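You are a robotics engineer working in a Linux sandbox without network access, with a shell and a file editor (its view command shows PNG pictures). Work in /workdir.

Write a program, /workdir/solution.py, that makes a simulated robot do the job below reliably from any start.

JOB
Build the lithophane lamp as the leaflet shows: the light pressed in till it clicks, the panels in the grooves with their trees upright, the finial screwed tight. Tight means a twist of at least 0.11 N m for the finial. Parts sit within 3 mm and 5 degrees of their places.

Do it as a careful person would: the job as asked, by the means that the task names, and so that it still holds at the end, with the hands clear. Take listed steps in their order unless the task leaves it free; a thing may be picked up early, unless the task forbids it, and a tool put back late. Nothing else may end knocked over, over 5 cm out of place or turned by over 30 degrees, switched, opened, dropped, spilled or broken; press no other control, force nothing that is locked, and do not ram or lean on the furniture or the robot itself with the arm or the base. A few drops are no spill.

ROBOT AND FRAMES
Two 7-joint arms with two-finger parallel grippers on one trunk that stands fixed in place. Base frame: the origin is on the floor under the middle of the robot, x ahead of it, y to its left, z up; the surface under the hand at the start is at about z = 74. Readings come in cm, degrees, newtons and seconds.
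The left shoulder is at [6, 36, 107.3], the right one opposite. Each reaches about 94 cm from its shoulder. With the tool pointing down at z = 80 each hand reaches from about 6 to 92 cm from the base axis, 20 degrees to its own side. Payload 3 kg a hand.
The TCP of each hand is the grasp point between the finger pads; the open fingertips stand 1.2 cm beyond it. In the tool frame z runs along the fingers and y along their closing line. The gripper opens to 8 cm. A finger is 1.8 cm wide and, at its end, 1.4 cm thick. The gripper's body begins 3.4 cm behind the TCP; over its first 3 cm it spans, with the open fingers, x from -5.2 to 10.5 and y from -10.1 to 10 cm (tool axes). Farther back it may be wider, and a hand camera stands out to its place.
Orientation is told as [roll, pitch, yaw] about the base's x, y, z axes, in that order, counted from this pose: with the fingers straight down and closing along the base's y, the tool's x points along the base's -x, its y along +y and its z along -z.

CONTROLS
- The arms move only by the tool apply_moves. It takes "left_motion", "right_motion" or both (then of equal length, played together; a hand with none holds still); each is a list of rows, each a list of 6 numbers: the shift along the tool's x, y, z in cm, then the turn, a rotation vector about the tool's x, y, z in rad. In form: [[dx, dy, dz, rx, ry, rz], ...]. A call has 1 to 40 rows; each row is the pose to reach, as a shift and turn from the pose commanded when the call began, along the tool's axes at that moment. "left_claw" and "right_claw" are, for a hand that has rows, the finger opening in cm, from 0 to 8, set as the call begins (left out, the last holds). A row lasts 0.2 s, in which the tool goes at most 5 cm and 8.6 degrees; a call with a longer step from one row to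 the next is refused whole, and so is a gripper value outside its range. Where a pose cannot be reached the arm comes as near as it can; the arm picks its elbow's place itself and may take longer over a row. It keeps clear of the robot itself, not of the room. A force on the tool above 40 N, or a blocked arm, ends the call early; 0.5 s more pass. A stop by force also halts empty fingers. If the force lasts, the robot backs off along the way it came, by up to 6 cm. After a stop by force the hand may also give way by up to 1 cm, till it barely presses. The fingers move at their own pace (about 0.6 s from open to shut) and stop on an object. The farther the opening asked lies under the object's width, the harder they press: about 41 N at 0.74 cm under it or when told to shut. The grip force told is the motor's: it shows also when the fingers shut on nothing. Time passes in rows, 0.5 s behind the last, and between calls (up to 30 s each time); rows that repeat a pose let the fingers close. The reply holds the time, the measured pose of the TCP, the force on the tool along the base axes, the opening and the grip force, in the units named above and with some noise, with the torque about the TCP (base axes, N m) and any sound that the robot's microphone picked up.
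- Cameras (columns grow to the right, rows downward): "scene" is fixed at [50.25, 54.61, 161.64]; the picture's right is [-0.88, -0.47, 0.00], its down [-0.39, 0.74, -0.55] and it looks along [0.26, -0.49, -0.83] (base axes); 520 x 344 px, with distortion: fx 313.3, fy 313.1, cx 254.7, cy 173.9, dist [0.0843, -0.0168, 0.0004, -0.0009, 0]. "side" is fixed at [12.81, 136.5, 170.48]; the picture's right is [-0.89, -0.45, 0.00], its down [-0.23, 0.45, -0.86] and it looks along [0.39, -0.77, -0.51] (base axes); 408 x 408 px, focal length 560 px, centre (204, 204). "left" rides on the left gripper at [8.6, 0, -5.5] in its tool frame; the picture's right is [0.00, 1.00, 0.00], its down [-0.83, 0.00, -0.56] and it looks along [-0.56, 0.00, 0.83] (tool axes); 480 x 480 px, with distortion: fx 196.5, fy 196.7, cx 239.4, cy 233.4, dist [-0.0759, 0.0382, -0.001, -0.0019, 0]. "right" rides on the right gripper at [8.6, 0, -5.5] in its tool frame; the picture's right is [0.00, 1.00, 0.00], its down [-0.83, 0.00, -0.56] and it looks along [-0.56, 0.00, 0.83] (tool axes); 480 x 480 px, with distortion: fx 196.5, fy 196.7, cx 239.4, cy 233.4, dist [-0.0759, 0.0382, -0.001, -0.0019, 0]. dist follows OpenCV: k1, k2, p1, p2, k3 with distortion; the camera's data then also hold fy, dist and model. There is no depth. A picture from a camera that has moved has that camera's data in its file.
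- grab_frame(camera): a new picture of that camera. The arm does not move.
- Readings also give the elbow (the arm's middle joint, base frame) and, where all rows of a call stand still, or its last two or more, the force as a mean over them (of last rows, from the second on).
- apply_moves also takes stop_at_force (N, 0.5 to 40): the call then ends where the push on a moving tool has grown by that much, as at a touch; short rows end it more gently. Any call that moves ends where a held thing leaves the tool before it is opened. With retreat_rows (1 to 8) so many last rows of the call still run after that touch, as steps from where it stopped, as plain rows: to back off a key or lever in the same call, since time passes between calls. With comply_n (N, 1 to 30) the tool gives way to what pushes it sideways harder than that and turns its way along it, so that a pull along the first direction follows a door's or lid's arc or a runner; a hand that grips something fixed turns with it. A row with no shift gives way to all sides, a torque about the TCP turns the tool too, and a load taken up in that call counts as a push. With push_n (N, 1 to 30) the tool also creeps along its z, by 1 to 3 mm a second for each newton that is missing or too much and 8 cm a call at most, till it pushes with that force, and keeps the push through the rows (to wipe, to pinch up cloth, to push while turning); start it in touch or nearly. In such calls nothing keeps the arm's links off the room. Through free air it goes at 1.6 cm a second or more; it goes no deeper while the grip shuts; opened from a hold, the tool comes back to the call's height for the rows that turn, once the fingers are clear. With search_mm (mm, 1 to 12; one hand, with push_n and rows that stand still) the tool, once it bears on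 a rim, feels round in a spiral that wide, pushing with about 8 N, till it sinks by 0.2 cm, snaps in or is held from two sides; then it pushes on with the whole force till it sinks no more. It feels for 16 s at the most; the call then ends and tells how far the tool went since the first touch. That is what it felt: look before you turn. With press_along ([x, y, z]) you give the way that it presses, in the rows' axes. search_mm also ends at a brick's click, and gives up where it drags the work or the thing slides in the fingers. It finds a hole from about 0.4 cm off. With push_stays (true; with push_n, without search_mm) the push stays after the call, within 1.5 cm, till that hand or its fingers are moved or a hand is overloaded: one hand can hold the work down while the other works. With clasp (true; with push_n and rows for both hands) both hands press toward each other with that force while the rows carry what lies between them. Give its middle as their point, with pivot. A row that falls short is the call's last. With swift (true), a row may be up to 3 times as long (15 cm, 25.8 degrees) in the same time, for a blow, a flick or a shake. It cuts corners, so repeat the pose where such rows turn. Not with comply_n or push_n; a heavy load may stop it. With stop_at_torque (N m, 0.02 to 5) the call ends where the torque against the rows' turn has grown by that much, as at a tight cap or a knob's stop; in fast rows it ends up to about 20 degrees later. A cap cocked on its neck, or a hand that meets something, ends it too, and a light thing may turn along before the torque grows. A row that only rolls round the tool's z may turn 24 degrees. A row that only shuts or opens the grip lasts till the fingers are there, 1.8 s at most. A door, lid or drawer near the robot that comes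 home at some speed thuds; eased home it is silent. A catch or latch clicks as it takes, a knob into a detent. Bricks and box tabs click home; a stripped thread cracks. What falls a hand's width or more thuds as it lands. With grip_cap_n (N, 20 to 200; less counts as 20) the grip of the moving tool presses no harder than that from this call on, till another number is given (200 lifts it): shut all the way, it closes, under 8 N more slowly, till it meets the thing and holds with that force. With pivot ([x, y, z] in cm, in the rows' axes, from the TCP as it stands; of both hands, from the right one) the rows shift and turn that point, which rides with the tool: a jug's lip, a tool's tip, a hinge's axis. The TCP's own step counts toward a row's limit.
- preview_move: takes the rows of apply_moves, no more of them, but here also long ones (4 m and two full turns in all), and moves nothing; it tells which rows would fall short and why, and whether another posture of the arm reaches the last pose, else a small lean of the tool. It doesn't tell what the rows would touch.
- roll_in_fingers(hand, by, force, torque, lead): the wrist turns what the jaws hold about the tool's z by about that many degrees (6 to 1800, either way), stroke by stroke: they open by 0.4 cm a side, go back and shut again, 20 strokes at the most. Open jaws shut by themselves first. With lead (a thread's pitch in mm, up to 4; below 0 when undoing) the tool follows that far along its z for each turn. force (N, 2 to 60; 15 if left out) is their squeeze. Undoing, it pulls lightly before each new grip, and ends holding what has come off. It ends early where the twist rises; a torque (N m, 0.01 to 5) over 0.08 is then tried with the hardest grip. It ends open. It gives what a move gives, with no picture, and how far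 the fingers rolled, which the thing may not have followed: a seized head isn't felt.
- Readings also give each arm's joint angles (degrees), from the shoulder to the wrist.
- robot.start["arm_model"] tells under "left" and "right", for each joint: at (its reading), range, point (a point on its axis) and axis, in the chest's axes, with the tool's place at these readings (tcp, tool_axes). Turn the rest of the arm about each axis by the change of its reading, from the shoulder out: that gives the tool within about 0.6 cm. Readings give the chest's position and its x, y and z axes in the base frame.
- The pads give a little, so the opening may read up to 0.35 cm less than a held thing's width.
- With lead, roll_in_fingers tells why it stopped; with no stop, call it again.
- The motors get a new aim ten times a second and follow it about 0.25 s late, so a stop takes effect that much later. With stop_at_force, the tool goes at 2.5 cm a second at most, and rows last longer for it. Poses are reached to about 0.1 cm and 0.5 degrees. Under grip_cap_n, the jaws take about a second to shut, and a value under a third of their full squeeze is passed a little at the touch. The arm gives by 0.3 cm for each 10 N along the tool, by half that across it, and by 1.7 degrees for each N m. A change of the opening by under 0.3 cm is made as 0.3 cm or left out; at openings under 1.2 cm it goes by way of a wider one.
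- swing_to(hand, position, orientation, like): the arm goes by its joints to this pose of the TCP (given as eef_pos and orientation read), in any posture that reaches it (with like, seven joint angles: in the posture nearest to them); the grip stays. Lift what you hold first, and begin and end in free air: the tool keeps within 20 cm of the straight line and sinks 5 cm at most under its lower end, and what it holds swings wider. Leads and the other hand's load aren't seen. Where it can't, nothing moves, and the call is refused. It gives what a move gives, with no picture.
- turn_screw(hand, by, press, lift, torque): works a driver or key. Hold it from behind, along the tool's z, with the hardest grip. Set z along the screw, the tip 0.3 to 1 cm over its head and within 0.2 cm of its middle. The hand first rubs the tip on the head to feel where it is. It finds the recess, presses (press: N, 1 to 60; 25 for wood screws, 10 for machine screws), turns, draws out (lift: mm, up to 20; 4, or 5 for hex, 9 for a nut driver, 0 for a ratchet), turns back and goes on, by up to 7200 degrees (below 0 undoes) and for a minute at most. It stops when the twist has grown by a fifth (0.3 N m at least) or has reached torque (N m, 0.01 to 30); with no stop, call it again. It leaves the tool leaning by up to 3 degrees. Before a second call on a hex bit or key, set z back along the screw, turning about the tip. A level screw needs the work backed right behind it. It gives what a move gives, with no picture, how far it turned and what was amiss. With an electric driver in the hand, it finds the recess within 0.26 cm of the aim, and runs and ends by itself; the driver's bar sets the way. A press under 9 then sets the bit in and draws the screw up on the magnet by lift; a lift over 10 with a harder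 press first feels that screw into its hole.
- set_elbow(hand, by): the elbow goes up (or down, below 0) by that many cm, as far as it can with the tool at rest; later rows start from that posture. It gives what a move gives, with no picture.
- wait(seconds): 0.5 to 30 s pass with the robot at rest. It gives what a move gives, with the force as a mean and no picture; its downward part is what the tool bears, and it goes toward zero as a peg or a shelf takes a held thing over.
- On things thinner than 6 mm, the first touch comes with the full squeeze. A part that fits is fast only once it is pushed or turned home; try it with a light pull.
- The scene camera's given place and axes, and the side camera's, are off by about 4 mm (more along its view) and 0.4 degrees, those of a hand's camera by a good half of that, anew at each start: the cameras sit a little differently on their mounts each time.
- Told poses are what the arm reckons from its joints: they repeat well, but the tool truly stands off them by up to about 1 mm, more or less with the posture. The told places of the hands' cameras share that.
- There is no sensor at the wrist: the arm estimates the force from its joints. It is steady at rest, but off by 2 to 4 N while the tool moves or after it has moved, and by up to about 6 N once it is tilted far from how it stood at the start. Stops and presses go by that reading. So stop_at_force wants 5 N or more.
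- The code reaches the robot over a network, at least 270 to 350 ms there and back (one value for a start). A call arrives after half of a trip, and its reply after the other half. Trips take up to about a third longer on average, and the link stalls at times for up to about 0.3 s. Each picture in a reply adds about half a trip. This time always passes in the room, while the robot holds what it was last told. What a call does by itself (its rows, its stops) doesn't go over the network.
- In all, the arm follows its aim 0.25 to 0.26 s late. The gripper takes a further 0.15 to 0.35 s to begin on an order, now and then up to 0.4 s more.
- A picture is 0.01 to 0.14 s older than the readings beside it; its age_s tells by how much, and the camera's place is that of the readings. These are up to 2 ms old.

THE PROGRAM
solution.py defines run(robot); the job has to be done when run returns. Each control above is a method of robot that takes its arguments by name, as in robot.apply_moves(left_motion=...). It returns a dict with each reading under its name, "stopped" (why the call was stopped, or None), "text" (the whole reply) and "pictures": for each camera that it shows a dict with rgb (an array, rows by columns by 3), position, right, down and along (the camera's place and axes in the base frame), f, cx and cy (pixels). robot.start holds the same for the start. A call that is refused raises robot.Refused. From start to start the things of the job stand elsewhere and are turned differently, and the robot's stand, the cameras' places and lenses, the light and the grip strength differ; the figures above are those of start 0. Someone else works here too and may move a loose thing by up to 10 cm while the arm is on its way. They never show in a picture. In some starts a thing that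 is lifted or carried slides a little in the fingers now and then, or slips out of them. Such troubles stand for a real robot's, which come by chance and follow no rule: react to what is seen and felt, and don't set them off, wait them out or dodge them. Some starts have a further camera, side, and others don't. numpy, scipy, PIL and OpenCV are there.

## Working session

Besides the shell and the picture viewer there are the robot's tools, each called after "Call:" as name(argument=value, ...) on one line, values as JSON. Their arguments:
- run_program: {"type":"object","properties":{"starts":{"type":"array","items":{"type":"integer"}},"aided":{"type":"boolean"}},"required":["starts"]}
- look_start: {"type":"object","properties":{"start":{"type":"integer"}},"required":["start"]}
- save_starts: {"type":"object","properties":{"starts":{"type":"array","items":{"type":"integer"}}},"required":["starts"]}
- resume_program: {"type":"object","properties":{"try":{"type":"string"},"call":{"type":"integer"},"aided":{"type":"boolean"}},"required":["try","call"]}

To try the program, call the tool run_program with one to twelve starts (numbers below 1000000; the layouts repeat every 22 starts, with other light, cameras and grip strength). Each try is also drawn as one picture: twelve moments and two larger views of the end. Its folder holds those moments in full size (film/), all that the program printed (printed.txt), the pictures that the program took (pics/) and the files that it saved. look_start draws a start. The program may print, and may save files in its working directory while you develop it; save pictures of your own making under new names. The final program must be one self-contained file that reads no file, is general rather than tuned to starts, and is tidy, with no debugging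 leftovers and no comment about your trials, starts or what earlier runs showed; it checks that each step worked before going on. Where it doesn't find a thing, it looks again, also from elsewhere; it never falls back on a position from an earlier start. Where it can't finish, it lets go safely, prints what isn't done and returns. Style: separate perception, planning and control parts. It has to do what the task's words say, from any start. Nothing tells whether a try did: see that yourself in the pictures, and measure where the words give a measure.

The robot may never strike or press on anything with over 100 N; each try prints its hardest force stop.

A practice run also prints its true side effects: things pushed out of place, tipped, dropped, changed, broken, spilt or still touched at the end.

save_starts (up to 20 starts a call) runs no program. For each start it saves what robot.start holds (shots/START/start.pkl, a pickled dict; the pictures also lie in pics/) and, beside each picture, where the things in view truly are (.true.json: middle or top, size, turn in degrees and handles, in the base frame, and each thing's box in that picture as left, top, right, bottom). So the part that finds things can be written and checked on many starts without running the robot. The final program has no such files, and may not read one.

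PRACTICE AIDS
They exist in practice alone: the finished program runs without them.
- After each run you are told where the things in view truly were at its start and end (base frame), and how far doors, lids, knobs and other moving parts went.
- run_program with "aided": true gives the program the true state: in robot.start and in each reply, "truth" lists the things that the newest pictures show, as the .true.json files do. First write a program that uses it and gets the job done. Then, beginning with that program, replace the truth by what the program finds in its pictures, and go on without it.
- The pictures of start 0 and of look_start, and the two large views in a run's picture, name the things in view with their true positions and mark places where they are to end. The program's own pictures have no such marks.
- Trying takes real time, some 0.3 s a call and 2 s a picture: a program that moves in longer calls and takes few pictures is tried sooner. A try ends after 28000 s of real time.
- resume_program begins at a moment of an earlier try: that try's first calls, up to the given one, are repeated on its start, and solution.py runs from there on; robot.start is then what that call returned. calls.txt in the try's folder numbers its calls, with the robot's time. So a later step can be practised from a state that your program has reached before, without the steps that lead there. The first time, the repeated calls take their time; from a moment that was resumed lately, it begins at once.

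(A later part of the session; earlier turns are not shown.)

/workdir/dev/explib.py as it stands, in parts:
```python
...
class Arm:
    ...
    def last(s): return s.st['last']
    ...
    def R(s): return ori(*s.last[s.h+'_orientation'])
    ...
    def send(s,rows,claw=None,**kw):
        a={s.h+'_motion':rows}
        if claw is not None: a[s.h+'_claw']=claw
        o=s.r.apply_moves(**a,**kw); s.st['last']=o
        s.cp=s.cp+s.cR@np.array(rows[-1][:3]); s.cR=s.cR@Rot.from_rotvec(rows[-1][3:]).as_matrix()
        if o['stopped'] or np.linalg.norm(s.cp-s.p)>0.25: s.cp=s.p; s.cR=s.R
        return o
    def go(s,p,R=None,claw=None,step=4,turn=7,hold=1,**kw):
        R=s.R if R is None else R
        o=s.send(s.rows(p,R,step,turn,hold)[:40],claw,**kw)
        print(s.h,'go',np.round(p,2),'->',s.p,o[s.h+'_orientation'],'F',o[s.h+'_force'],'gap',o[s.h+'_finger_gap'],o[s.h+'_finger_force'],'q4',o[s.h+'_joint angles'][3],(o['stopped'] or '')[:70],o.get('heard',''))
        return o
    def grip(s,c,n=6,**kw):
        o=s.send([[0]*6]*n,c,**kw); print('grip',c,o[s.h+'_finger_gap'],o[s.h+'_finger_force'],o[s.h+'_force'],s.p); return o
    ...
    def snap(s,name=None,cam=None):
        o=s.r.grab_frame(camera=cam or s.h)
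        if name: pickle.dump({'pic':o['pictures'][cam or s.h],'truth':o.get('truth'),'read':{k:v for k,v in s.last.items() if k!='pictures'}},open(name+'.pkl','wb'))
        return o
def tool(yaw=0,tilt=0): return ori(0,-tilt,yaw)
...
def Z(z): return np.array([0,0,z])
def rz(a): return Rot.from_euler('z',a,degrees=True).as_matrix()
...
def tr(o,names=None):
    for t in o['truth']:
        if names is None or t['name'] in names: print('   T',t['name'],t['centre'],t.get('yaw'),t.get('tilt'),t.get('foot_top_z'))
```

```bash
cd /workdir; head -28 $(ls -d runs/* | tail -1)/printed.txt | cut -c1-190 | grep -v '  T'
```

```text
left go [60.6   2.   89.85] -> [60.57  1.97 89.92] [0.0, 0.0, 0.1] F [-0.7, 0.8, -1.8] gap 3.78 0.0 q4 105.8  
free 89.92 0.1 F -1.8 M -0.24 [-0.24, -0.24, -0.25, -0.24]   {'lamp base': -97.0, 'lamp roof': -97.0, 'finial': -85.0}
grip 0 2.39 40.8 [-0.5, 0.7, -1.8] [60.58  1.98 89.91]
push 89.91 0.0 F 19.0 M -0.17 [-0.18, -0.18, -0.18, -0.17]   {'lamp base': -97.0, 'lamp roof': -96.0, 'finial': -85.0}
back 89.9 39.7 F 21.1 M -0.14 [-0.15, -0.17, -0.17, -0.16]   {'lamp base': -97.0, 'lamp roof': -96.0, 'finial': -45.0}
step 89.88 36.0 F 21.3 M -0.14 [-0.13, -0.13, -0.13, -0.16]   {'lamp base': -97.0, 'lamp roof': -96.0, 'finial': -48.0}
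step 89.84 32.1 F 18.8 M -0.17 [-0.17, -0.16, -0.17, -0.17]   {'lamp base': -97.0, 'lamp roof': -96.0, 'finial': -52.0}
step 89.82 27.9 F 18.3 M -0.15 [-0.16, -0.15, -0.17, -0.17]   {'lamp base': -97.0, 'lamp roof': -96.0, 'finial': -56.0}
step 89.81 24.2 F 19.9 M -0.14 [-0.14, -0.14, -0.15, -0.16]   {'lamp base': -97.0, 'lamp roof': -96.0, 'finial': -59.0}
step 89.83 20.1 F 20.1 M -0.05 [-0.04, -0.06, -0.08, -0.08]   {'lamp base': -97.0, 'lamp roof': -97.0, 'finial': -63.0}
step 89.69 16.1 F 18.9 M -0.13 [-0.14, -0.15, -0.15, -0.16]   {'lamp base': -97.0, 'lamp roof': -97.0, 'finial': -62.0}
step 89.64 12.1 F 19.5 M -0.03 [-0.03, -0.04, -0.05, -0.05]   {'lamp base': -97.0, 'lamp roof': -97.0, 'finial': -65.0}
step 89.62 8.2 F 20.1 M 0.1 [0.09, 0.09, 0.1, 0.08]   {'lamp base': -97.0, 'lamp roof': -97.0, 'finial': -68.0}
step 89.61 4.1 F 20.0 M 0.04 [0.03, 0.02, 0.02, 0.0]   {'lamp base': -97.0, 'lamp roof': -97.0, 'finial': -72.0}
step 89.59 0.5 F 18.8 M -0.06 [-0.07, -0.05, -0.05, -0.06]   {'lamp base': -97.0, 'lamp roof': -97.0, 'finial': -75.0}
step 89.57 -3.6 F 21.0 M 0.03 [0.02, 0.0, 0.02, 0.0]   {'lamp base': -97.0, 'lamp roof': -98.0, 'finial': -78.0}
step 89.57 -7.8 F 21.3 M 0.0 [-0.02, -0.02, -0.01, -0.03]   {'lamp base': -97.0, 'lamp roof': -98.0, 'finial': -82.0}
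step 89.56 -11.8 F 18.3 M -0.01 [-0.02, -0.02, -0.02, -0.03]   {'lamp base': -97.0, 'lamp roof': -98.0, 'finial': -86.0}
step 89.53 -15.6 F 20.5 M 0.05 [0.02, 0.0, 0.01, 0.01]   {'lamp base': -97.0, 'lamp roof': -99.0, 'finial': -89.0}
step 89.49 -19.0 F 19.3 M 0.32 [0.27, 0.24, 0.22, 0.18]   {'lamp base': -97.0, 'lamp roof': -100.0, 'finial': -90.0}
```

```bash
cd /workdir; cat dev/explib.py > solution.py; cat >> solution.py <<'EOF'
def run(robot):
    st={'last':robot.wait(seconds=0.5)}
    L=Arm(robot,'left',st); A=Arm(robot,'right',st)
    W=np.array([60.6,2.0,0]); N=['finial','lamp roof','lamp base']
    def steps(tag,n,**kw):
        M=[];F=[]
        for k in range(n):
            o=L.send([[0,0,0,0,0,np.radians(1.0*(i+1))] for i in range(4)],**kw); M.append(o['left_torque'][2]); F.append(o['left_force'][2])
        print(tag,'M',M,np.mean(M).round(3),np.std(M).round(3),'F',np.mean(F).round(1),L.p,o['left_orientation']); tr(A.snap(),N)
    L.go(W+Z(89.85),tool(0,0),claw=3.8,turn=8); A.snap()
    steps('free',16)
    L.go(W+Z(89.85),tool(0,0),claw=3.8,turn=8)
    L.grip(0,grip_cap_n=200)
    steps('spin',16)
    L.grip(3.8); o=A.snap(); tr(o,N); W=np.array([t['centre'] for t in o['truth'] if t['name']=='finial'][0])*[1,1,0]
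    L.go(W+Z(89.85),tool(0,0),claw=3.8,turn=8)
    L.grip(0,grip_cap_n=200)
    steps('spin2',12,push_n=2)
    L.grip(3.8); tr(A.snap())
EOF
```

```text
(no output)
```

Call:
resume_program(try="runs/009_start0", call=231, aided=true)

```text
start 0: the program ran to its end; ended at 654 s after 58 calls; force stops 0; side effects: none; picture: runs/012_start0/film.png
truly, at the start (base frame, cm): lamp base middle [81.0, 8.7, 75.2], turned -65.0 degrees; grooved post middle [73.7, -18.4, 79.6], turned -99.0 degrees; picture panel middle [73.1, -7.6, 78.6], turned -99.0 degrees; grooved post middle [82.0, -19.7, 79.6], turned -99.0 degrees; picture panel middle [77.4, -8.3, 78.6], turned -99.0 degrees; grooved post middle [72.5, -26.2, 79.6], turned -99.0 degrees; picture panel middle [81.7, -9.0, 78.6], turned -99.0 degrees; grooved post middle [80.7, -27.6, 79.6], turned -99.0 degrees; picture panel middle [86.1, -9.7, 78.6], turned -99.0 degrees; lamp roof middle [78.1, 41.2, 76.9], turned -86.0 degrees; puck light middle [83.6, 26.5, 75.6], turned -86.0 degrees; finial middle [74.6, 25.9, 76.1], turned -86.0 degrees; lamp panel board middle [78.2, -17.1, 75.2], turned -99.0 degrees; lamp roof board middle [78.5, 35.2, 74.3], turned -86.0 degrees; orange t-shirt middle [81.1, -47.2, 77.6], its own corners (two of the hem, then the upper outer ends) [[81.6, -55.1, 74.5], [80.7, -47.9, 74.5], [90.9, -42.2, 74.5], [73.4, -52.6, 74.5]], the middle of its top edge [83.4, -38.8, 74.9], 21% lying open
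truly, at the end (base frame, cm): lamp base middle [60.5, 1.9, 75.2], turned 174.0 degrees; grooved post middle [64.1, -2.5, 80.2], turned 173.0 degrees; picture panel middle [60.1, -2.1, 80.4], turned 173.0 degrees; grooved post middle [65.0, 5.4, 80.2], turned 173.0 degrees; picture panel middle [64.5, 1.4, 80.4], turned -97.0 degrees; grooved post middle [56.1, -1.6, 80.2], turned 173.0 degrees; grooved post middle [57.0, 6.3, 80.2], turned 173.0 degrees; picture panel middle [61.0, 5.9, 80.4], turned 173.0 degrees; lamp roof middle [60.5, 1.9, 86.8], turned 173.0 degrees; finial middle [60.5, 1.9, 89.9], turned -177.0 degrees; lamp panel board middle [78.2, -17.1, 75.2], turned -99.0 degrees; orange t-shirt middle [81.1, -47.2, 77.6], its own corners (two of the hem, then the upper outer ends) [[81.6, -55.1, 74.5], [80.7, -47.9, 74.5], [90.9, -42.2, 74.5], [73.4, -52.6, 74.5]], the middle of its top edge [83.4, -38.8, 74.9], 21% lying open; laundry bin middle [82.0, -47.5, 78.2], turned 0.0 degrees; lamp roof board middle [78.5, 35.2, 74.3], turned -86.0 degrees; lamp leaflet middle [104.6, 9.7, 87.3], turned -93.0 degrees
.99 89.92] [0.0, 0.0, 0.0] F [0.1, -0.2, -0.9] gap 3.78 0.0 q4 105.8  
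free M [-0.22, -0.18, -0.26, -0.21, -0.21, -0.26, -0.25, -0.19, -0.22, -0.2, -0.13, -0.17, -0.1, -0.22, -0.19, -0.11] -0.195 0.047 F -2.2 [60.59  1.91 89.9 ] [0.1, 0.0, -64.1]
   T lamp base [60.6, 2.0, 75.2] -97.0 0 [74.0, 76.4]
   T lamp roof [60.6, 2.0, 86.8] -97.0 0 [84.5, 89.2]
   T finial [60.6, 2.0, 89.9] -85.0 0 [88.3, 91.4]
left go [60.6   2.   89.85] -> [60.6   1.96 89.86] [-0.1, 0.0, -0.2] F [-0.6, 0.2, -2.0] gap 3.78 0.1 q4 105.9  
grip 0 2.39 41.1 [-0.7, 0.2, -2.0] [60.61  1.98 89.87]
spin M [0.03, 0.0, -0.05, -0.05, -0.07, 0.03, 0.13, 0.14, 0.09, -0.03, -0.01, 0.09, 0.06, 0.07, -0.02, 0.06] 0.029 0.063 F -2.0 [60.56  1.99 89.9 ] [-0.2, 0.0, -63.6]
   T lamp base [60.5, 2.0, 75.2] -146.0 0 [74.0, 76.4]
   T lamp roof [60.5, 2.1, 86.9] -150.0 0 [84.5, 89.2]
   T finial [60.5, 2.1, 89.9] -140.0 0 [88.4, 91.5]
grip 3.8 3.85 0.0 [-0.6, -1.1, -1.7] [60.56  1.99 89.9 ]
   T lamp base [60.5, 2.0, 75.2] -147.0 0 [74.0, 76.4]
   T lamp roof [60.5, 2.0, 86.8] -148.0 0 [84.5, 89.2]
   T finial [60.5, 2.0, 89.9] -137.0 0 [88.3, 91.4]
left go [60.5   2.   89.85] -> [60.45  1.96 89.95] [0.0, 0.2, 0.1] F [-0.3, -0.6, -2.7] gap 3.85 0.1 q4 106.0  
grip 0 2.35 41.8 [-1.1, -0.2, -2.0] [60.47  1.96 89.88]
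spin2 M [0.11, 0.15, 0.2, 0.2, 0.14, 0.18, 0.16, 0.19, 0.17, 0.13, 0.23, 0.18] 0.17 0.032 F 2.0 [60.5   1.94 89.85] [0.0, -0.1, -47.5]
   T lamp base [60.5, 1.9, 75.2] 174.0 0 [74.0, 76.4]
   T lamp roof [60.6, 1.9, 86.9] 170.0 0 [84.5, 89.2]
   T finial [60.6, 1.9, 89.9] -180.0 0 [88.3, 91.5]
grip 3.8 3.74 0.2 [-1.6, 0.5, -2.0] [60.49  1.97 89.69]
   T lamp base [60.5, 1.9, 75.2] 174.0 0 [74.0, 76.4]
   T grooved post [64.1, -2.5, 80.2] 173.0 0 [75.2, 85.2]
   T picture panel [60.1, -2.1, 80.4] 173.0 0 [76.4, 84.4]
   T grooved post [65.0, 5.4, 80.2] 173.0 0 [75.2, 85.2]
   T picture panel [64.5, 1.4, 80.4] -97.0 0 [76.4, 84.4]
   T grooved post [56.1, -1.6, 80.2] 173.0 0 [75.2, 85.2]
   T grooved post [57.0, 6.3, 80.2] 173.0 0 [75.2, 85.2]
   T picture panel [61.0, 5.9, 80.4] 173.0 0 [76.4, 84.4]
   T lamp roof [60.5, 1.9, 86.8] 173.0 0 [84.5, 89.2]
   T finial [60.5, 1.9, 89.9] -177.0 0 [88.3, 91.4]
   T lamp panel board [78.2, -17.1, 75.2] -99.0 0 [74.0, 76.4]
   T orange t-shirt [81.1, -47.2, 77.6] None None None
   T laundry bin [82.0, -47.5, 78.2] 0.0 0 [74.0, 82.5]
   T lamp roof board [78.5, 35.2, 74.3] -86.0 0 [74.0, 74.6]
   T lamp leaflet [104.6, 9.7, 87.3] -93.0 0 [74.0, 100.5]
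```

```bash
cd /workdir; sed 's/^        print(s.h,.go.*/        if o["stopped"] or o.get("heard") or "reach" in o["text"]: print("  ",s.h,o["time_s"],np.round(p,1),s.p,o["stopped"] and o["stopped"][:110],o.get("heard"),"reach" in o["text"])/; s/ print(.grip.,c,[^;]*;//' dev/explib.py > solution.py; cat >> solution.py <<'EOF'
def run(robot):
    st={'last':robot.start}
    L=Arm(robot,'left',st); A=Arm(robot,'right',st)
    def near(o,name,p):
        c=[t for t in o['truth'] if t['name']==name]
        if not c: return np.array(p,float),0,-1
        t=min(c,key=lambda t:np.linalg.norm(np.array(t['centre'])-p)); return np.array(t['centre']),(t['yaw']+45)%90-45,t['tilt']
    T0=robot.start['truth']
    cnt=[0]
    def snap(H,tag): cnt[0]+=1; return H.snap(f'{cnt[0]:02d}_{tag}')
    def pick(H,name,p0,tilt,dz,claw,zc):
        p,y,_=near(robot.start,name,p0); R=tool(y,tilt)
        H.go([*p[:2],max(91,H.p[2])] if H is A else p+Z(dz+9),R,claw=claw); H.go(p+Z(dz+4.5),R); o=snap(H,name.split()[-1]+'_hover')
        p1,y,tl=near(o,name,p)
        if np.linalg.norm(p1-p)>0.3: print('MOVED',name,p,p1,y,tl,H.last['time_s']); R=tool(y,tilt); H.go(p1+Z(dz+4.5),R)
        o=H.go(p1+Z(dz),R,step=1); p2,_,_=near(o,name,p1)
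        if np.linalg.norm(p2-p1)>0.3: print('MOVED LATE',name,p1,p2)
        o=H.grip(0); rel=H.R.T@(near(o,name,p1)[0]-H.p)
        H.go([*p1[:2],zc],R,step=2)
        return rel,o['time_s']
    def check(H,name,rel,tag):
        o=snap(H,name.split()[-1]+'_held'); p,y,tl=near(o,name,H.p+H.R@rel[0]); d=H.R.T@(p-H.p)-rel[0]
        print(name,'held since',rel[1],'now',H.last['time_s'],'slide',d.round(2),'tilt',tl,'gap',H.last[H.h+'_finger_gap'])
        if H.last[H.h+'_finger_gap']<0.5 or np.linalg.norm(d)>2: print('LOST'); tr(H.snap(None,'scene'),[name]); return None,None
        return o,p
    r=pick(L,'puck light',Z(0),12,1.1,7,81)
    b,by,_=near(robot.start,'lamp base',Z(0)); R=tool(by,12)
    L.go(b+Z(5),R,step=2.5); o,p=check(L,'puck light',r,'')
    if o is None: return
    b1,by,_=near(o,'lamp base',b)
    if np.linalg.norm(b1-b)>0.3: print('MOVED base',b,b1)
    b=b1; aim=L.cp+(b-p)*[1,1,0]; L.go(aim,R); L.go([*aim[:2],77.7],R,step=.3,stop_at_force=6); L.grip(6); L.go(b+Z(6),R); L.grip(0); snap(L,'puck_in')
    L.go(b+Z(2.0),R,step=0.1,stop_at_force=28); L.go(b+Z(6),R); L.grip(6.5); L.go(b+Z(2.6),R); L.grip(0)
    W=np.array([59,3,75.2]); L.go(b+Z(2.6)+[-10,0,0],R,step=1); L.go(W+Z(2.6),tool(0,12),step=1); L.grip(8); L.go(W+Z(8),tool()); o=snap(L,'base'); tr(o,['lamp base','puck light'])
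    W,wy,_=near(o,'lamp base',W); W[2]=0
    L.go([59,26,90],tool(-90,25))
    posts=sorted([np.array(t['centre']) for t in T0 if t['name']=='grooved post'],key=lambda p:p[0])
    for k,(p,s) in enumerate(zip(posts,[(1,1),(1,-1),(-1,1),(-1,-1)])):
        t=0 if k<2 else 12
        r=pick(A,'grooved post',p,t,4,4,96); S=W+rz(wy)@np.array([*s,0])*4.05; R=tool(wy,t)
        A.go(S+Z(96),R,step=3); A.go(S+Z(86.4),R,step=2); o,p=check(A,'grooved post',r,'')
        if o is None: A.go(S+Z(96),R); continue
        snap(L,'post_spot')
        W,wy,_=near(o,'lamp base',W); W[2]=0; S=W+rz(wy)@np.array([*s,0])*4.05
        aim=A.cp+(S-p)*[1,1,0]; A.go(aim,R); A.go([*aim[:2],83.9],R,step=.3,stop_at_force=6); A.grip(4); A.go(S+Z(91),R)
    pans=sorted([np.array(t['centre']) for t in T0 if t['name']=='picture panel'],key=lambda p:p[0])
    for k,(p,s,t) in enumerate(zip(pans,[(4.05,0,0),(0,4.05,90),(0,-4.05,90),(-4.05,0,0)],[0,5,15,25])):
        r=pick(A,'picture panel',p,t,3.5,8,95); S=W+rz(wy)@np.array([*s[:2],0]); R=tool(wy+s[2],t)
        A.go(S+Z(95),R,step=3); aim=S.copy()
        for att in range(3):
            A.go(aim+Z(93.5),R,step=2); o,p=check(A,'picture panel',r,'')
            if o is None: break
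            if att==0: snap(L,'panel_spot')
            ps=sorted([np.array(t['centre']) for t in o['truth'] if t['name']=='grooved post'],key=lambda p:np.linalg.norm((p-S)[:2]))[:2]
            aim=aim+((ps[0]+ps[1])/2-p)*[1,1,0]; A.go(aim+Z(93.4),R)
            if not A.go(aim+Z(91.5),R,step=0.3,stop_at_force=6)['stopped']: break
        if o is None: continue
        A.go(aim+Z(86.9),R,step=0.5,stop_at_force=6); A.grip(8); A.go(S+Z(92),R)
    tr(snap(A,'panels_in'),['picture panel','grooved post']); A.go([59,-20,88],tool(90,35))
    r=pick(L,'lamp roof',Z(0),6,1.5,6,93); R=tool(wy,6)
    L.go(W+Z(93),R,step=3); L.go(W+Z(90.3),R); o,p=check(L,'lamp roof',r,''); snap(A,'roof_spot')
    if o is None: return
    L.go(W+Z(87.5),R,step=.3,stop_at_force=6); L.grip(6); L.go(W+Z(95),R); tr(snap(L,'roof_on'),['lamp roof']); L.go([66,22,95],R)
    r=pick(L,'finial',Z(0),0,0,5,94); L.go(W+Z(94),tool(),step=3); L.go(W+Z(92),tool()); check(L,'finial',r,''); snap(A,'fin_spot')
EOF
```

```text
(no output)
```

Call:
run_program(starts=[1,2,3,4,5,6,7,8,9,10], aided=true)

```text
start 1: the program ran to its end; ended at 336 s after 181 calls; force stops 1, the hardest at 40 N; side effects: lamp panel1 on the floor; lamp finial is still touched; picture: runs/013_start1/film.png
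truly, at the start (base frame, cm): lamp base middle [79.8, 11.3, 75.2], turned -72.0 degrees; grooved post middle [75.0, -16.4, 79.6], turned -94.0 degrees; picture panel middle [73.3, -5.8, 78.6], turned -94.0 degrees; grooved post middle [83.4, -17.0, 79.6], turned -94.0 degrees; picture panel middle [77.7, -6.1, 78.6], turned -94.0 degrees; grooved post middle [74.5, -24.4, 79.6], turned -94.0 degrees; picture panel middle [82.1, -6.4, 78.6], turned -94.0 degrees; grooved post middle [82.9, -25.0, 79.6], turned -94.0 degrees; picture panel middle [86.5, -6.7, 78.6], turned -94.0 degrees; lamp roof middle [78.4, 42.9, 76.9], turned -84.0 degrees; puck light middle [84.4, 28.4, 75.6], turned -84.0 degrees; finial middle [75.5, 27.5, 76.1], turned -84.0 degrees; lamp panel board middle [79.4, -14.7, 75.2], turned -94.0 degrees; lamp roof board middle [79.0, 36.9, 74.3], turned -84.0 degrees; orange t-shirt middle [81.1, -47.2, 77.6], its own corners (two of the hem, then the upper outer ends) [[81.5, -55.1, 74.5], [80.7, -47.9, 74.5], [90.9, -42.3, 74.5], [73.4, -52.7, 74.5]], the middle of its top edge [83.3, -38.8, 74.9], 21% lying open; laundry bin middle [82.0, -47.5, 78.2], turned 0.0 degrees
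truly, at the end (base frame, cm): lamp base middle [59.1, 3.1, 75.2], turned -90.0 degrees; grooved post middle [63.1, -0.9, 80.2], turned -89.0 degrees; picture panel middle [63.1, 3.2, 80.4], turned -90.0 degrees; grooved post middle [55.1, -0.9, 80.2], turned -89.0 degrees; picture panel middle [3.1, 40.2, 0.2], turned -115.0 degrees; grooved post middle [63.1, 7.1, 80.2], turned -90.0 degrees; picture panel middle [59.1, -0.9, 80.4], turned 0.0 degrees; grooved post middle [83.0, -24.9, 79.6], turned -94.0 degrees; picture panel middle [56.1, 22.0, 74.2], turned -156.0 degrees; lamp roof middle [59.1, 3.1, 86.8], turned -90.0 degrees; puck light middle [59.1, 3.1, 76.2], turned -90.0 degrees; finial middle [59.1, 3.1, 92.0], turned -90.0 degrees; lamp panel board middle [79.4, -14.7, 75.2], turned -94.0 degrees; orange t-shirt middle [81.1, -47.2, 77.6], its own corners (two of the hem, then the upper outer ends) [[81.5, -55.1, 74.5], [80.7, -47.9, 74.5], [90.9, -42.3, 74.5], [73.4, -52.7, 74.5]], the middle of its top edge [83.3, -38.8, 74.9], 21% lying open; laundry bin middle [82.0, -47.5, 78.2], turned 0.0 degrees; lamp roof board middle [79.0, 36.9, 74.3], turned -84.0 degrees
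92] stopped in row 8 (right hand): the force on the tool changed by as much as was asked; the commanded pose now l None False
picture panel held since 188.1 now 207.4 slide [-0.06 -0.03  0.03] tilt 0 gap 7.03
   right 211.7 [63.2  3.  91.5] [63.29  3.07 91.92] stopped in row 8 (right hand): the force on the tool changed by as much as was asked; the commanded pose now l None False
   right 213.0 [63.2  3.  86.9] [63.3   3.02 91.92] stopped in row 3 (right hand): the force on the tool changed by as much as was asked; the commanded pose now l None False
   right 220.7 [82.1 -6.4 91.9] [82.05 -6.27 91.98] None thud, thud False
picture panel held since 227.2 now 234.7 slide [-0.03  0.01 -0.  ] tilt 0 gap 7.03
picture panel held since 256.7 now 263.6 slide [ 0.03 -0.   -0.04] tilt 0 gap 7.03
   right 268.5 [59.2 -1.  91.5] [59.14 -0.9  91.87] stopped in row 8 (right hand): the force on the tool changed by as much as was asked; the commanded pose now l None False
picture panel held since 256.7 now 269.7 slide [ 0.08 -0.02  0.01] tilt 0 gap 7.03
   right 273.9 [59.  -0.9 91.5] [59.09 -0.84 91.84] stopped in row 8 (right hand): the force on the tool changed by as much as was asked; the commanded pose now l None False
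picture panel held since 256.7 now 275.2 slide [-0.01 -0.03 -0.01] tilt 0 gap 7.03
   right 279.4 [59.  -0.9 91.5] [59.01 -0.82 91.85] stopped in row 8 (right hand): the force on the tool changed by as much as was asked; the commanded pose now l None False
   right 280.8 [59.  -0.9 86.9] [59.   -0.78 91.85] stopped in row 2 (right hand): the force on the tool changed by as much as was asked; the commanded pose now l None False
   T grooved post [63.1, -0.9, 80.2] -89.0 0 [75.2, 85.2]
   T picture panel [63.1, 3.2, 80.4] -90.0 0 [76.4, 84.4]
   T grooved post [55.1, -0.9, 80.2] -89.0 0 [75.2, 85.2]
   T picture panel [3.1, 40.2, 0.2] -115.0 90 [0.0, 0.3]
   T grooved post [63.1, 7.1, 80.2] -90.0 0 [75.2, 85.2]
   T picture panel [59.1, -0.9, 80.4] 0.0 0 [76.4, 84.4]
   T grooved post [83.0, -24.9, 79.6] -94.0 0 [74.6, 84.6]
   T picture panel [56.1, 22.0, 74.6] -155.0 92 [74.0, 75.1]
lamp roof held since 299.2 now 308.7 slide [0.05 0.08 0.05] tilt 0 gap 2.55
   left 312.4 [59.1  3.1 87.5] [59.12  3.1  88.26] stopped in row 9 (left hand): the force on the tool changed by as much as was asked; the commanded pose now li None False
   T lamp roof [59.1, 3.1, 86.8] -90.0 0 [84.5, 89.2]
finial held since 327.9 now 335.0 slide [0.01 0.08 0.05] tilt 0 gap 2.41

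start 2: the program ran to its end; ended at 329 s after 168 calls; force stops 0; side effects: lamp finial is still touched; picture: runs/013_start2/film.png
truly, at the start (base frame, cm): lamp base middle [79.5, 7.3, 75.2], turned -103.0 degrees; grooved post middle [73.7, -18.9, 79.6], turned -98.0 degrees; picture panel middle [72.8, -8.2, 78.6], turned -98.0 degrees; grooved post middle [82.0, -20.1, 79.6], turned -98.0 degrees; picture panel middle [77.1, -8.8, 78.6], turned -98.0 degrees; grooved post middle [72.6, -26.9, 79.6], turned -98.0 degrees; picture panel middle [81.5, -9.4, 78.6], turned -98.0 degrees; grooved post middle [81.0, -28.0, 79.6], turned -98.0 degrees; picture panel middle [85.9, -10.0, 78.6], turned -98.0 degrees; lamp roof middle [79.7, 41.4, 76.9], turned -80.0 degrees; puck light middle [86.7, 27.4, 75.6], turned -80.0 degrees; finial middle [77.8, 25.8, 76.1], turned -80.0 degrees; lamp roof board middle [80.7, 35.5, 74.3], turned -80.0 degrees
truly, at the end (base frame, cm): lamp base middle [59.2, 3.0, 75.2], turned -118.0 degrees; grooved post middle [60.9, -2.4, 80.2], turned -118.0 degrees; picture panel middle [62.7, 1.1, 80.4], turned -118.0 degrees; grooved post middle [53.7, 1.3, 80.2], turned -118.0 degrees; picture panel middle [61.1, 6.5, 80.4], turned -28.0 degrees; grooved post middle [64.6, 4.7, 80.2], turned -118.0 degrees; picture panel middle [57.3, -0.6, 80.4], turned -28.0 degrees; grooved post middle [57.5, 8.4, 80.2], turned -118.0 degrees; picture panel middle [55.6, 4.9, 80.4], turned -118.0 degrees; lamp roof middle [59.2, 2.9, 86.9], turned -118.0 degrees; puck light middle [59.2, 3.0, 76.3], turned -89.0 degrees; finial middle [59.2, 2.9, 92.1], turned -90.0 degrees; lamp panel board middle [78.1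, -17.5, 75.2], turned -98.0 degrees; orange t-shirt middle [81.1, -47.2, 77.6], its own corners (two of the hem, then the upper outer ends) [[81.6, -55.1, 74.5], [80.7, -47.9, 74.5], [90.9, -42.2, 74.5], [73.4, -52.6, 74.5]], the middle of its top edge [83.4, -38.8, 74.9], 21% lying open; laundry bin middle [82.0, -47.5, 78.2], turned 0.0 degrees; lamp roof board middle [80.7, 35.5, 74.3], turned -80.0 degrees
puck light held since 9.7 now 14.2 slide [-0.03  0.06 -0.02] tilt 0 gap 4.42
   T lamp base [59.2, 3.0, 75.2] -118.0 0 [74.0, 76.4]
   T puck light [59.2, 3.0, 76.3] -90.0 0 [75.3, 77.3]
grooved post held since 69.4 now 77.2 slide [-0.07 -0.05  0.02] tilt 0 gap 1.79
   right 82.6 [64.7  4.7 83.9] [64.59  4.74 84.25] stopped in row 10 (right hand): the force on the tool changed by as much as was asked; the commanded pose now  None False
grooved post held since 95.5 now 102.6 slide [-0.06 -0.07 -0.03] tilt 0 gap 1.79
   right 107.8 [60.8 -2.5 83.9] [60.86 -2.39 84.2 ] stopped in row 10 (right hand): the force on the tool changed by as much as was asked; the commanded pose now  None False
grooved post held since 121.3 now 129.9 slide [ 0.01  0.03 -0.06] tilt 0 gap 1.79
grooved post held since 149.2 now 157.3 slide [-0.1  -0.08 -0.01] tilt 0 gap 1.79
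   right 162.6 [53.6  1.5 83.9] [53.73  1.4  84.32] stopped in row 10 (right hand): the force on the tool changed by as much as was asked; the commanded pose now  None False
picture panel held since 175.6 now 181.5 slide [-0.03  0.02 -0.05] tilt 0 gap 7.04
picture panel held since 201.7 now 208.6 slide [-0.11  0.05 -0.02] tilt 0 gap 7.11
picture panel held since 230.3 now 237.2 slide [-0.08  0.03 -0.08] tilt 0 gap 7.06
picture panel held since 258.7 now 266.0 slide [ 0.   -0.06 -0.11] tilt 0 gap 7.06
   T grooved post [60.9, -2.4, 80.2] -118.0 0 [75.2, 85.2]
   T picture panel [62.7, 1.1, 80.4] -118.0 0 [76.4, 84.4]
   T grooved post [53.7, 1.3, 80.2] -118.0 0 [75.2, 85.2]
   T picture panel [61.0, 6.6, 80.4] -29.0 0 [76.4, 84.4]
   T grooved post [64.6, 4.7, 80.2] -118.0 0 [75.2, 85.2]
   T picture panel [57.4, -0.6, 80.4] -28.0 0 [76.4, 84.4]
   T grooved post [57.5, 8.5, 80.2] -118.0 0 [75.2, 85.2]
   T picture panel [55.6, 5.0, 80.4] -117.0 0 [76.4, 84.4]
lamp roof held since 293.4 now 301.4 slide [0.   0.09 0.04] tilt 0 gap 2.55
   left 305.3 [59.2  3.  87.5] [59.25  3.01 88.46] stopped in row 10 (left hand): the force on the tool changed by as much as was asked; the commanded pose now l None False
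   T lamp roof [59.2, 2.9, 86.9] -118.0 0 [84.5, 89.2]
finial held since 320.9 now 328.0 slide [0.11 0.03 0.05] tilt 0 gap 2.42

start 3: the program ran to its end; ended at 335 s after 168 calls; force stops 1, the hardest at 45 N; side effects: lamp finial is still touched; picture: runs/013_start3/film.png
truly, at the start (base frame, cm): lamp base middle [79.1, 9.2, 75.2], turned -92.0 degrees; grooved post middle [76.0, -17.3, 79.6], turned -86.0 degrees; picture panel middle [72.9, -7.0, 78.6], turned -86.0 degrees; grooved post middle [84.4, -16.7, 79.6], turned -86.0 degrees; picture panel middle [77.3, -6.7, 78.6], turned -86.0 degrees; grooved post middle [76.6, -25.3, 79.6], turned -86.0 degrees; picture panel middle [81.6, -6.4, 78.6], turned -86.0 degrees; grooved post middle [85.0, -24.7, 79.6], turned -86.0 degrees; picture panel middle [86.0, -6.0, 78.6], turned -86.0 degrees; lamp roof middle [81.6, 41.4, 76.9], turned -100.0 degrees; puck light middle [83.6, 25.9, 75.6], turned -100.0 degrees; finial middle [74.7, 27.4, 76.1], turned -100.0 degrees; lamp panel board middle [80.1, -15.0, 75.2], turned -86.0 degrees
truly, at the end (base frame, cm): lamp base middle [59.2, 3.0, 75.2], turned -91.0 degrees; grooved post middle [63.3, 7.0, 80.2], turned -90.0 degrees; picture panel middle [63.3, 2.9, 80.4], turned -91.0 degrees; grooved post middle [55.3, 7.1, 80.2], turned -90.0 degrees; picture panel middle [59.3, 7.0, 80.4], turned -1.0 degrees; grooved post middle [63.2, -1.1, 80.2], turned -91.0 degrees; picture panel middle [59.2, -1.0, 80.4], turned -1.0 degrees; grooved post middle [55.2, -0.9, 80.2], turned -91.0 degrees; picture panel middle [55.3, 3.1, 80.4], turned -91.0 degrees; lamp roof middle [59.3, 2.9, 86.9], turned -91.0 degrees;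 puck light middle [59.2, 3.0, 76.2], turned -90.0 degrees; finial middle [59.3, 3.1, 92.1], turned -90.0 degrees; lamp panel board middle [80.1, -14.9, 75.2], turned -86.0 degrees; orange t-shirt middle [81.1, -47.2, 77.6], its own corners (two of the hem, then the upper outer ends) [[81.6, -55.1, 74.5], [80.7, -47.9, 74.5], [90.9, -42.2, 74.5], [73.4, -52.6, 74.5]], the middle of its top edge [83.4, -38.8, 74.9], 21% lying open; laundry bin middle [82.0, -47.5, 78.2], turned 0.0 degrees; lamp roof board middle [80.6, 35.5, 74.3], turned -100.0 degrees
manded pose now l snap False
   left 40.6 [79.1  9.2 77.8] [78.95  9.22 77.87] stopped in row 2 (left hand): the force on the tool passed its limit at 45 N (the readings are from after the  None False
   T lamp base [59.2, 3.0, 75.2] -91.0 0 [74.0, 76.4]
   T puck light [59.2, 3.0, 76.2] -90.0 0 [75.2, 77.2]
grooved post held since 69.0 now 76.9 slide [ 0.04 -0.03 -0.02] tilt 0 gap 1.8
   right 82.4 [63.4  6.9 83.9] [63.4   6.89 84.2 ] stopped in row 10 (right hand): the force on the tool changed by as much as was asked; the commanded pose now  None False
grooved post held since 96.1 now 104.0 slide [ 0.09 -0.01 -0.04] tilt 0 gap 1.8
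   right 109.5 [63.4 -1.1 83.9] [63.37 -1.13 84.21] stopped in row 10 (right hand): the force on the tool changed by as much as was asked; the commanded pose now  None False
grooved post held since 122.6 now 130.9 slide [ 0.13 -0.   -0.03] tilt 0 gap 1.8
   right 136.4 [55.4  7.  83.9] [55.37  7.01 84.17] stopped in row 10 (right hand): the force on the tool changed by as much as was asked; the commanded pose now  None False
grooved post held since 150.4 now 158.6 slide [-0.03 -0.06 -0.04] tilt 0 gap 1.8
   right 164.2 [55.3 -1.  83.9] [55.37 -1.02 84.2 ] stopped in row 10 (right hand): the force on the tool changed by as much as was asked; the commanded pose now  None False
picture panel held since 177.3 now 183.2 slide [ 0.08 -0.05  0.02] tilt 0 gap 7.02
picture panel held since 203.9 now 211.4 slide [-0.05 -0.13 -0.02] tilt 0 gap 7.02
picture panel held since 233.8 now 241.2 slide [-0.17 -0.09 -0.01] tilt 1 gap 7.02
picture panel held since 263.8 now 271.0 slide [ 0.07 -0.05 -0.03] tilt 0 gap 7.02
   T grooved post [63.3, 7.0, 80.2] -90.0 0 [75.2, 85.2]
   T picture panel [63.3, 2.9, 80.4] -91.0 0 [76.4, 84.4]
   T grooved post [55.3, 7.1, 80.2] -90.0 0 [75.2, 85.2]
   T picture panel [59.3, 7.0, 80.4] -1.0 0 [76.4, 84.4]
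   T grooved post [63.2, -1.1, 80.2] -91.0 0 [75.2, 85.2]
   T picture panel [59.1, -1.0, 80.4] -1.0 0 [76.4, 84.4]
   T grooved post [55.2, -0.9, 80.2] -91.0 0 [75.2, 85.2]
   T picture panel [55.3, 3.1, 80.4] -91.0 0 [76.4, 84.4]
lamp roof held since 298.2 now 306.5 slide [-0.03  0.15 -0.07] tilt 0 gap 2.56
   left 310.5 [59.3  3.  87.5] [59.29  2.91 88.32] stopped in row 9 (left hand): the force on the tool changed by as much as was asked; the commanded pose now li None False
   T lamp roof [59.3, 2.9, 86.9] -91.0 0 [84.5, 89.2]
finial held since 326.2 now 333.4 slide [-0.03  0.07 -0.08] tilt 0 gap 2.4

start 4: the program ran to its end; ended at 326 s after 168 calls; force stops 1, the hardest at 40 N; side effects: lamp finial is still touched; picture: runs/013_start4/film.png
truly, at the start (base frame, cm): lamp base middle [79.3, 10.6, 75.2], turned -70.0 degrees; grooved post middle [75.9, -17.0, 79.6], turned -90.0 degrees; picture panel middle [73.6, -6.5, 78.6], turned -90.0 degrees; grooved post middle [84.3, -17.1, 79.6], turned -90.0 degrees; picture panel middle [78.0, -6.6, 78.6], turned -90.0 degrees; grooved post middle [75.8, -25.0, 79.6], turned -90.0 degrees; picture panel middle [82.4, -6.6, 78.6], turned -90.0 degrees; grooved post middle [84.2, -25.1, 79.6], turned -90.0 degrees; picture panel middle [86.8, -6.6, 78.6], turned -90.0 degrees; lamp roof middle [81.8, 44.3, 76.9], turned -96.0 degrees; puck light middle [84.6, 28.9, 75.6], turned -96.0 degrees; finial middle [75.7, 29.9, 76.1], turned -96.0 degrees; lamp roof board middle [81.1, 38.4, 74.3], turned -96.0 degrees
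truly, at the end (base frame, cm): lamp base middle [59.2, 3.1, 75.2], turned -90.0 degrees; grooved post middle [63.2, -1.0, 80.2], turned -90.0 degrees; picture panel middle [63.2, 3.1, 80.4], turned -90.0 degrees; grooved post middle [55.2, -0.9, 80.2], turned -90.0 degrees; picture panel middle [59.2, 7.1, 80.4], turned 0.0 degrees; grooved post middle [63.2, 7.1, 80.2], turned -91.0 degrees; picture panel middle [59.2, -0.9, 80.4], turned -1.0 degrees; grooved post middle [55.2, 7.1, 80.2], turned -90.0 degrees; picture panel middle [55.2, 3.1, 80.4], turned -90.0 degrees; lamp roof middle [59.2, 3.1, 86.9], turned -90.0 degrees; puck light middle [59.2, 3.1, 76.2], turned -95.0 degrees; finial middle [59.2, 3.1, 91.9], turned -90.0 degrees; lamp panel board middle [80.1, -15.0, 75.2], turned -91.0 degrees; orange t-shirt middle [81.1, -47.2, 77.6], its own corners (two of the hem, then the upper outer ends) [[81.6, -55.1, 74.5], [80.7, -47.9, 74.5], [90.9, -42.2, 74.5], [73.4, -52.6, 74.5]], the middle of its top edge [83.4, -38.8, 74.9], 21% lying open; laundry bin middle [82.0, -47.5, 78.2], turned 0.0 degrees
puck light held since 9.3 now 13.6 slide [-0.02 -0.08  0.02] tilt 0 gap 4.39
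   left 18.5 [79.3 10.6 77.7] [79.29 10.62 77.79] stopped in row 10 (left hand): the force on the tool changed by as much as was asked; the commanded pose now l None False
   left 34.5 [79.3 10.6 77.2] [79.31 10.62 78.58] stopped in row 40 (left hand): the force on the tool changed by as much as was asked; the commanded pose now l snap False
   left 39.7 [79.3 10.6 77.8] [79.18 10.53 77.79] stopped in row 2 (left hand): the force on the tool passed its limit at 40 N (the readings are from after the  None False
   T lamp base [59.2, 3.1, 75.2] -90.0 0 [74.0, 76.4]
   T puck light [59.2, 3.1, 76.2] -95.0 0 [75.2, 77.2]
grooved post held since 69.2 now 77.3 slide [-0.05 -0.04  0.06] tilt 0 gap 1.8
   right 82.4 [63.2  7.1 83.9] [63.21  7.01 84.15] stopped in row 10 (right hand): the force on the tool changed by as much as was asked; the commanded pose now  None False
grooved post held since 95.1 now 102.0 slide [ 0.02 -0.07  0.01] tilt 0 gap 1.8
grooved post held since 120.6 now 129.2 slide [ 0.03 -0.1  -0.05] tilt 0 gap 1.8
grooved post held since 147.6 now 155.5 slide [-0.   -0.04 -0.01] tilt 0 gap 1.8
picture panel held since 173.5 now 179.2 slide [-0.02 -0.06 -0.01] tilt 0 gap 7.09
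picture panel held since 199.3 now 206.7 slide [-0.09  0.06 -0.01] tilt 0 gap 7.09
picture panel held since 228.0 now 235.4 slide [-0.11  0.    0.03] tilt 0 gap 7.09
picture panel held since 256.9 now 264.0 slide [-0.03 -0.1  -0.01] tilt 0 gap 7.09
   T grooved post [63.2, -1.0, 80.2] -90.0 0 [75.2, 85.2]
   T picture panel [63.2, 3.1, 80.4] -90.0 0 [76.4, 84.4]
   T grooved post [55.1, -0.9, 80.2] -90.0 0 [75.2, 85.2]
   T picture panel [59.2, 7.1, 80.4] 0.0 0 [76.4, 84.4]
   T grooved post [63.2, 7.1, 80.2] -91.0 0 [75.2, 85.2]
   T picture panel [59.2, -0.9, 80.4] -1.0 0 [76.4, 84.4]
   T grooved post [55.2, 7.1, 80.2] -91.0 0 [75.2, 85.2]
   T picture panel [55.2, 3.1, 80.4] -90.0 0 [76.4, 84.4]
lamp roof held since 290.0 now 298.3 slide [ 0.09  0.02 -0.09] tilt 0 gap 2.56
   left 302.1 [59.2  3.1 87.5] [59.35  3.07 88.37] stopped in row 10 (left hand): the force on the tool changed by as much as was asked; the commanded pose now l None False
   T lamp roof [59.2, 3.1, 86.9] -90.0 0 [84.5, 89.2]
finial held since 317.2 now 324.6 slide [-0.01 -0.03  0.06] tilt 0 gap 2.41

start 5: the program ran to its end; ended at 321 s after 163 calls; force stops 0; side effects: lamp finial is still touched; picture: runs/013_start5/film.png
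truly, at the start (base frame, cm): lamp base middle [78.0, 6.9, 75.2], turned -93.0 degrees; grooved post middle [76.5, -19.6, 79.6], turned -83.0 degrees; picture panel middle [72.8, -9.4, 78.6], turned -83.0 degrees; grooved post middle [84.9, -18.5, 79.6], turned -83.0 degrees; picture panel middle [77.2, -8.9, 78.6], turned -83.0 degrees; grooved post middle [77.5, -27.5, 79.6], turned -83.0 degrees; picture panel middle [81.5, -8.3, 78.6], turned -83.0 degrees; grooved post middle [85.9, -26.4, 79.6], turned -83.0 degrees; picture panel middle [85.9, -7.8, 78.6], turned -83.0 degrees; lamp roof middle [75.8, 41.6, 76.9], turned -76.0 degrees; puck light middle [83.8, 28.1, 75.6], turned -76.0 degrees; finial middle [75.0, 26.0, 76.1], turned -76.0 degrees; lamp roof board middle [77.2, 35.8, 74.3], turned -76.0 degrees; lamp panel board middle [80.4, -17.0, 75.2], turned -83.0 degrees; orange t-shirt middle [81.1, -47.2, 77.6], its own corners (two of the hem, then the upper outer ends) [[81.5, -55.1, 74.5], [80.7, -47.9, 74.5], [90.9, -42.3, 74.5], [73.4, -52.7, 74.5]], the middle of its top edge [83.3, -38.8, 74.9], 21% lying open; laundry bin middle [82.0, -47.5, 78.2], turned 0.0 degrees
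truly, at the end (base frame, cm): lamp base middle [59.1, 2.9, 75.2], turned -99.0 degrees; grooved post middle [63.7, 6.3, 80.2], turned -99.0 degrees; picture panel middle [63.1, 2.4, 80.4], turned -99.0 degrees; grooved post middle [55.8, 7.5, 80.2], turned -99.0 degrees; picture panel middle [77.2, -8.9, 78.6], turned -83.0 degrees; grooved post middle [62.5, -1.7, 80.2], turned -99.0 degrees; picture panel middle [58.5, -1.0, 80.4], turned -9.0 degrees; grooved post middle [54.5, -0.4, 80.2], turned -99.0 degrees; picture panel middle [55.2, 3.6, 80.4], turned -99.0 degrees; lamp roof middle [59.1, 2.9, 86.9], turned -99.0 degrees; puck light middle [59.1, 2.9, 76.3], turned -88.0 degrees; finial middle [59.1, 2.9, 92.1], turned -101.0 degrees; lamp panel board middle [80.4, -17.1, 75.2], turned -83.0 degrees; orange t-shirt middle [81.1, -47.2, 77.6], its own corners (two of the hem, then the upper outer ends) [[81.5, -55.1, 74.5], [80.7, -47.9, 74.5], [90.9, -42.3, 74.5], [73.4, -52.7, 74.5]], the middle of its top edge [83.3, -38.8, 74.9], 21% lying open; laundry bin middle [82.0, -47.5, 78.2], turned 0.0 degrees; lamp roof board middle [77.2, 35.8, 74.3], turned -76.0 degrees
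9.0 0 [74.0, 76.4]
   T puck light [59.1, 2.9, 76.3] -89.0 0 [75.3, 77.3]
grooved post held since 66.5 now 74.4 slide [-0.07 -0.01 -0.03] tilt 0 gap 1.8
   right 79.8 [63.7  6.3 83.9] [63.68  6.3  84.21] stopped in row 10 (right hand): the force on the tool changed by as much as was asked; the commanded pose now  None False
grooved post held since 93.3 now 101.2 slide [-0.08 -0.03 -0.08] tilt 0 gap 1.8
   right 106.6 [62.4 -1.7 83.9] [62.47 -1.65 84.16] stopped in row 10 (right hand): the force on the tool changed by as much as was asked; the commanded pose now  None False
grooved post held since 120.1 now 128.6 slide [-0.03 -0.04 -0.1 ] tilt 0 gap 1.8
   right 134.2 [55.8  7.6 83.9] [55.81  7.58 84.2 ] stopped in row 10 (right hand): the force on the tool changed by as much as was asked; the commanded pose now  None False
grooved post held since 148.2 now 156.9 slide [ 0.02 -0.04 -0.04] tilt 0 gap 1.8
picture panel held since 175.7 now 181.9 slide [-0.02 -0.03  0.04] tilt 0 gap 7.09
   right 204.6 [77.2 -8.9 95. ] [77.14 -8.91 89.2 ] stopped in row 4 (right hand): the held thing left the tool; the commanded pose is now the measured one None False
picture panel held since 203.0 now 209.2 slide [ 4.82 -3.99  9.21] tilt 0 gap 0.0
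LOST
   T picture panel [63.1, 2.4, 80.4] -99.0 0 [76.4, 84.4]
   T picture panel [77.1, -8.9, 78.6] -83.0 1 [74.6, 82.6]
   T picture panel [81.6, -8.4, 78.6] -83.0 0 [74.6, 82.6]
   T picture panel [85.9, -7.8, 78.6] -83.0 0 [74.6, 82.6]
picture panel held since 220.2 now 227.4 slide [ 0.09  0.01 -0.05] tilt 0 gap 7.09
picture panel held since 249.7 now 256.9 slide [-0.04 -0.01  0.03] tilt 0 gap 7.06
   T grooved post [63.7, 6.3, 80.2] -99.0 0 [75.2, 85.2]
   T picture panel [63.1, 2.4, 80.4] -99.0 0 [76.4, 84.4]
   T grooved post [55.8, 7.5, 80.2] -99.0 0 [75.2, 85.2]
   T picture panel [77.2, -8.9, 78.6] -83.0 0 [74.6, 82.6]
   T grooved post [62.5, -1.7, 80.2] -100.0 0 [75.2, 85.2]
   T picture panel [58.5, -1.0, 80.4] -9.0 0 [76.4, 84.4]
   T grooved post [54.6, -0.4, 80.2] -99.0 0 [75.2, 85.2]
   T picture panel [55.2, 3.6, 80.4] -99.0 0 [76.4, 84.4]
lamp roof held since 284.9 now 293.0 slide [ 0.04 -0.07 -0.03] tilt 0 gap 2.56
   left 297.1 [59.1  2.9 87.5] [59.12  3.   88.26] stopped in row 10 (left hand): the force on the tool changed by as much as was asked; the commanded pose now l None False
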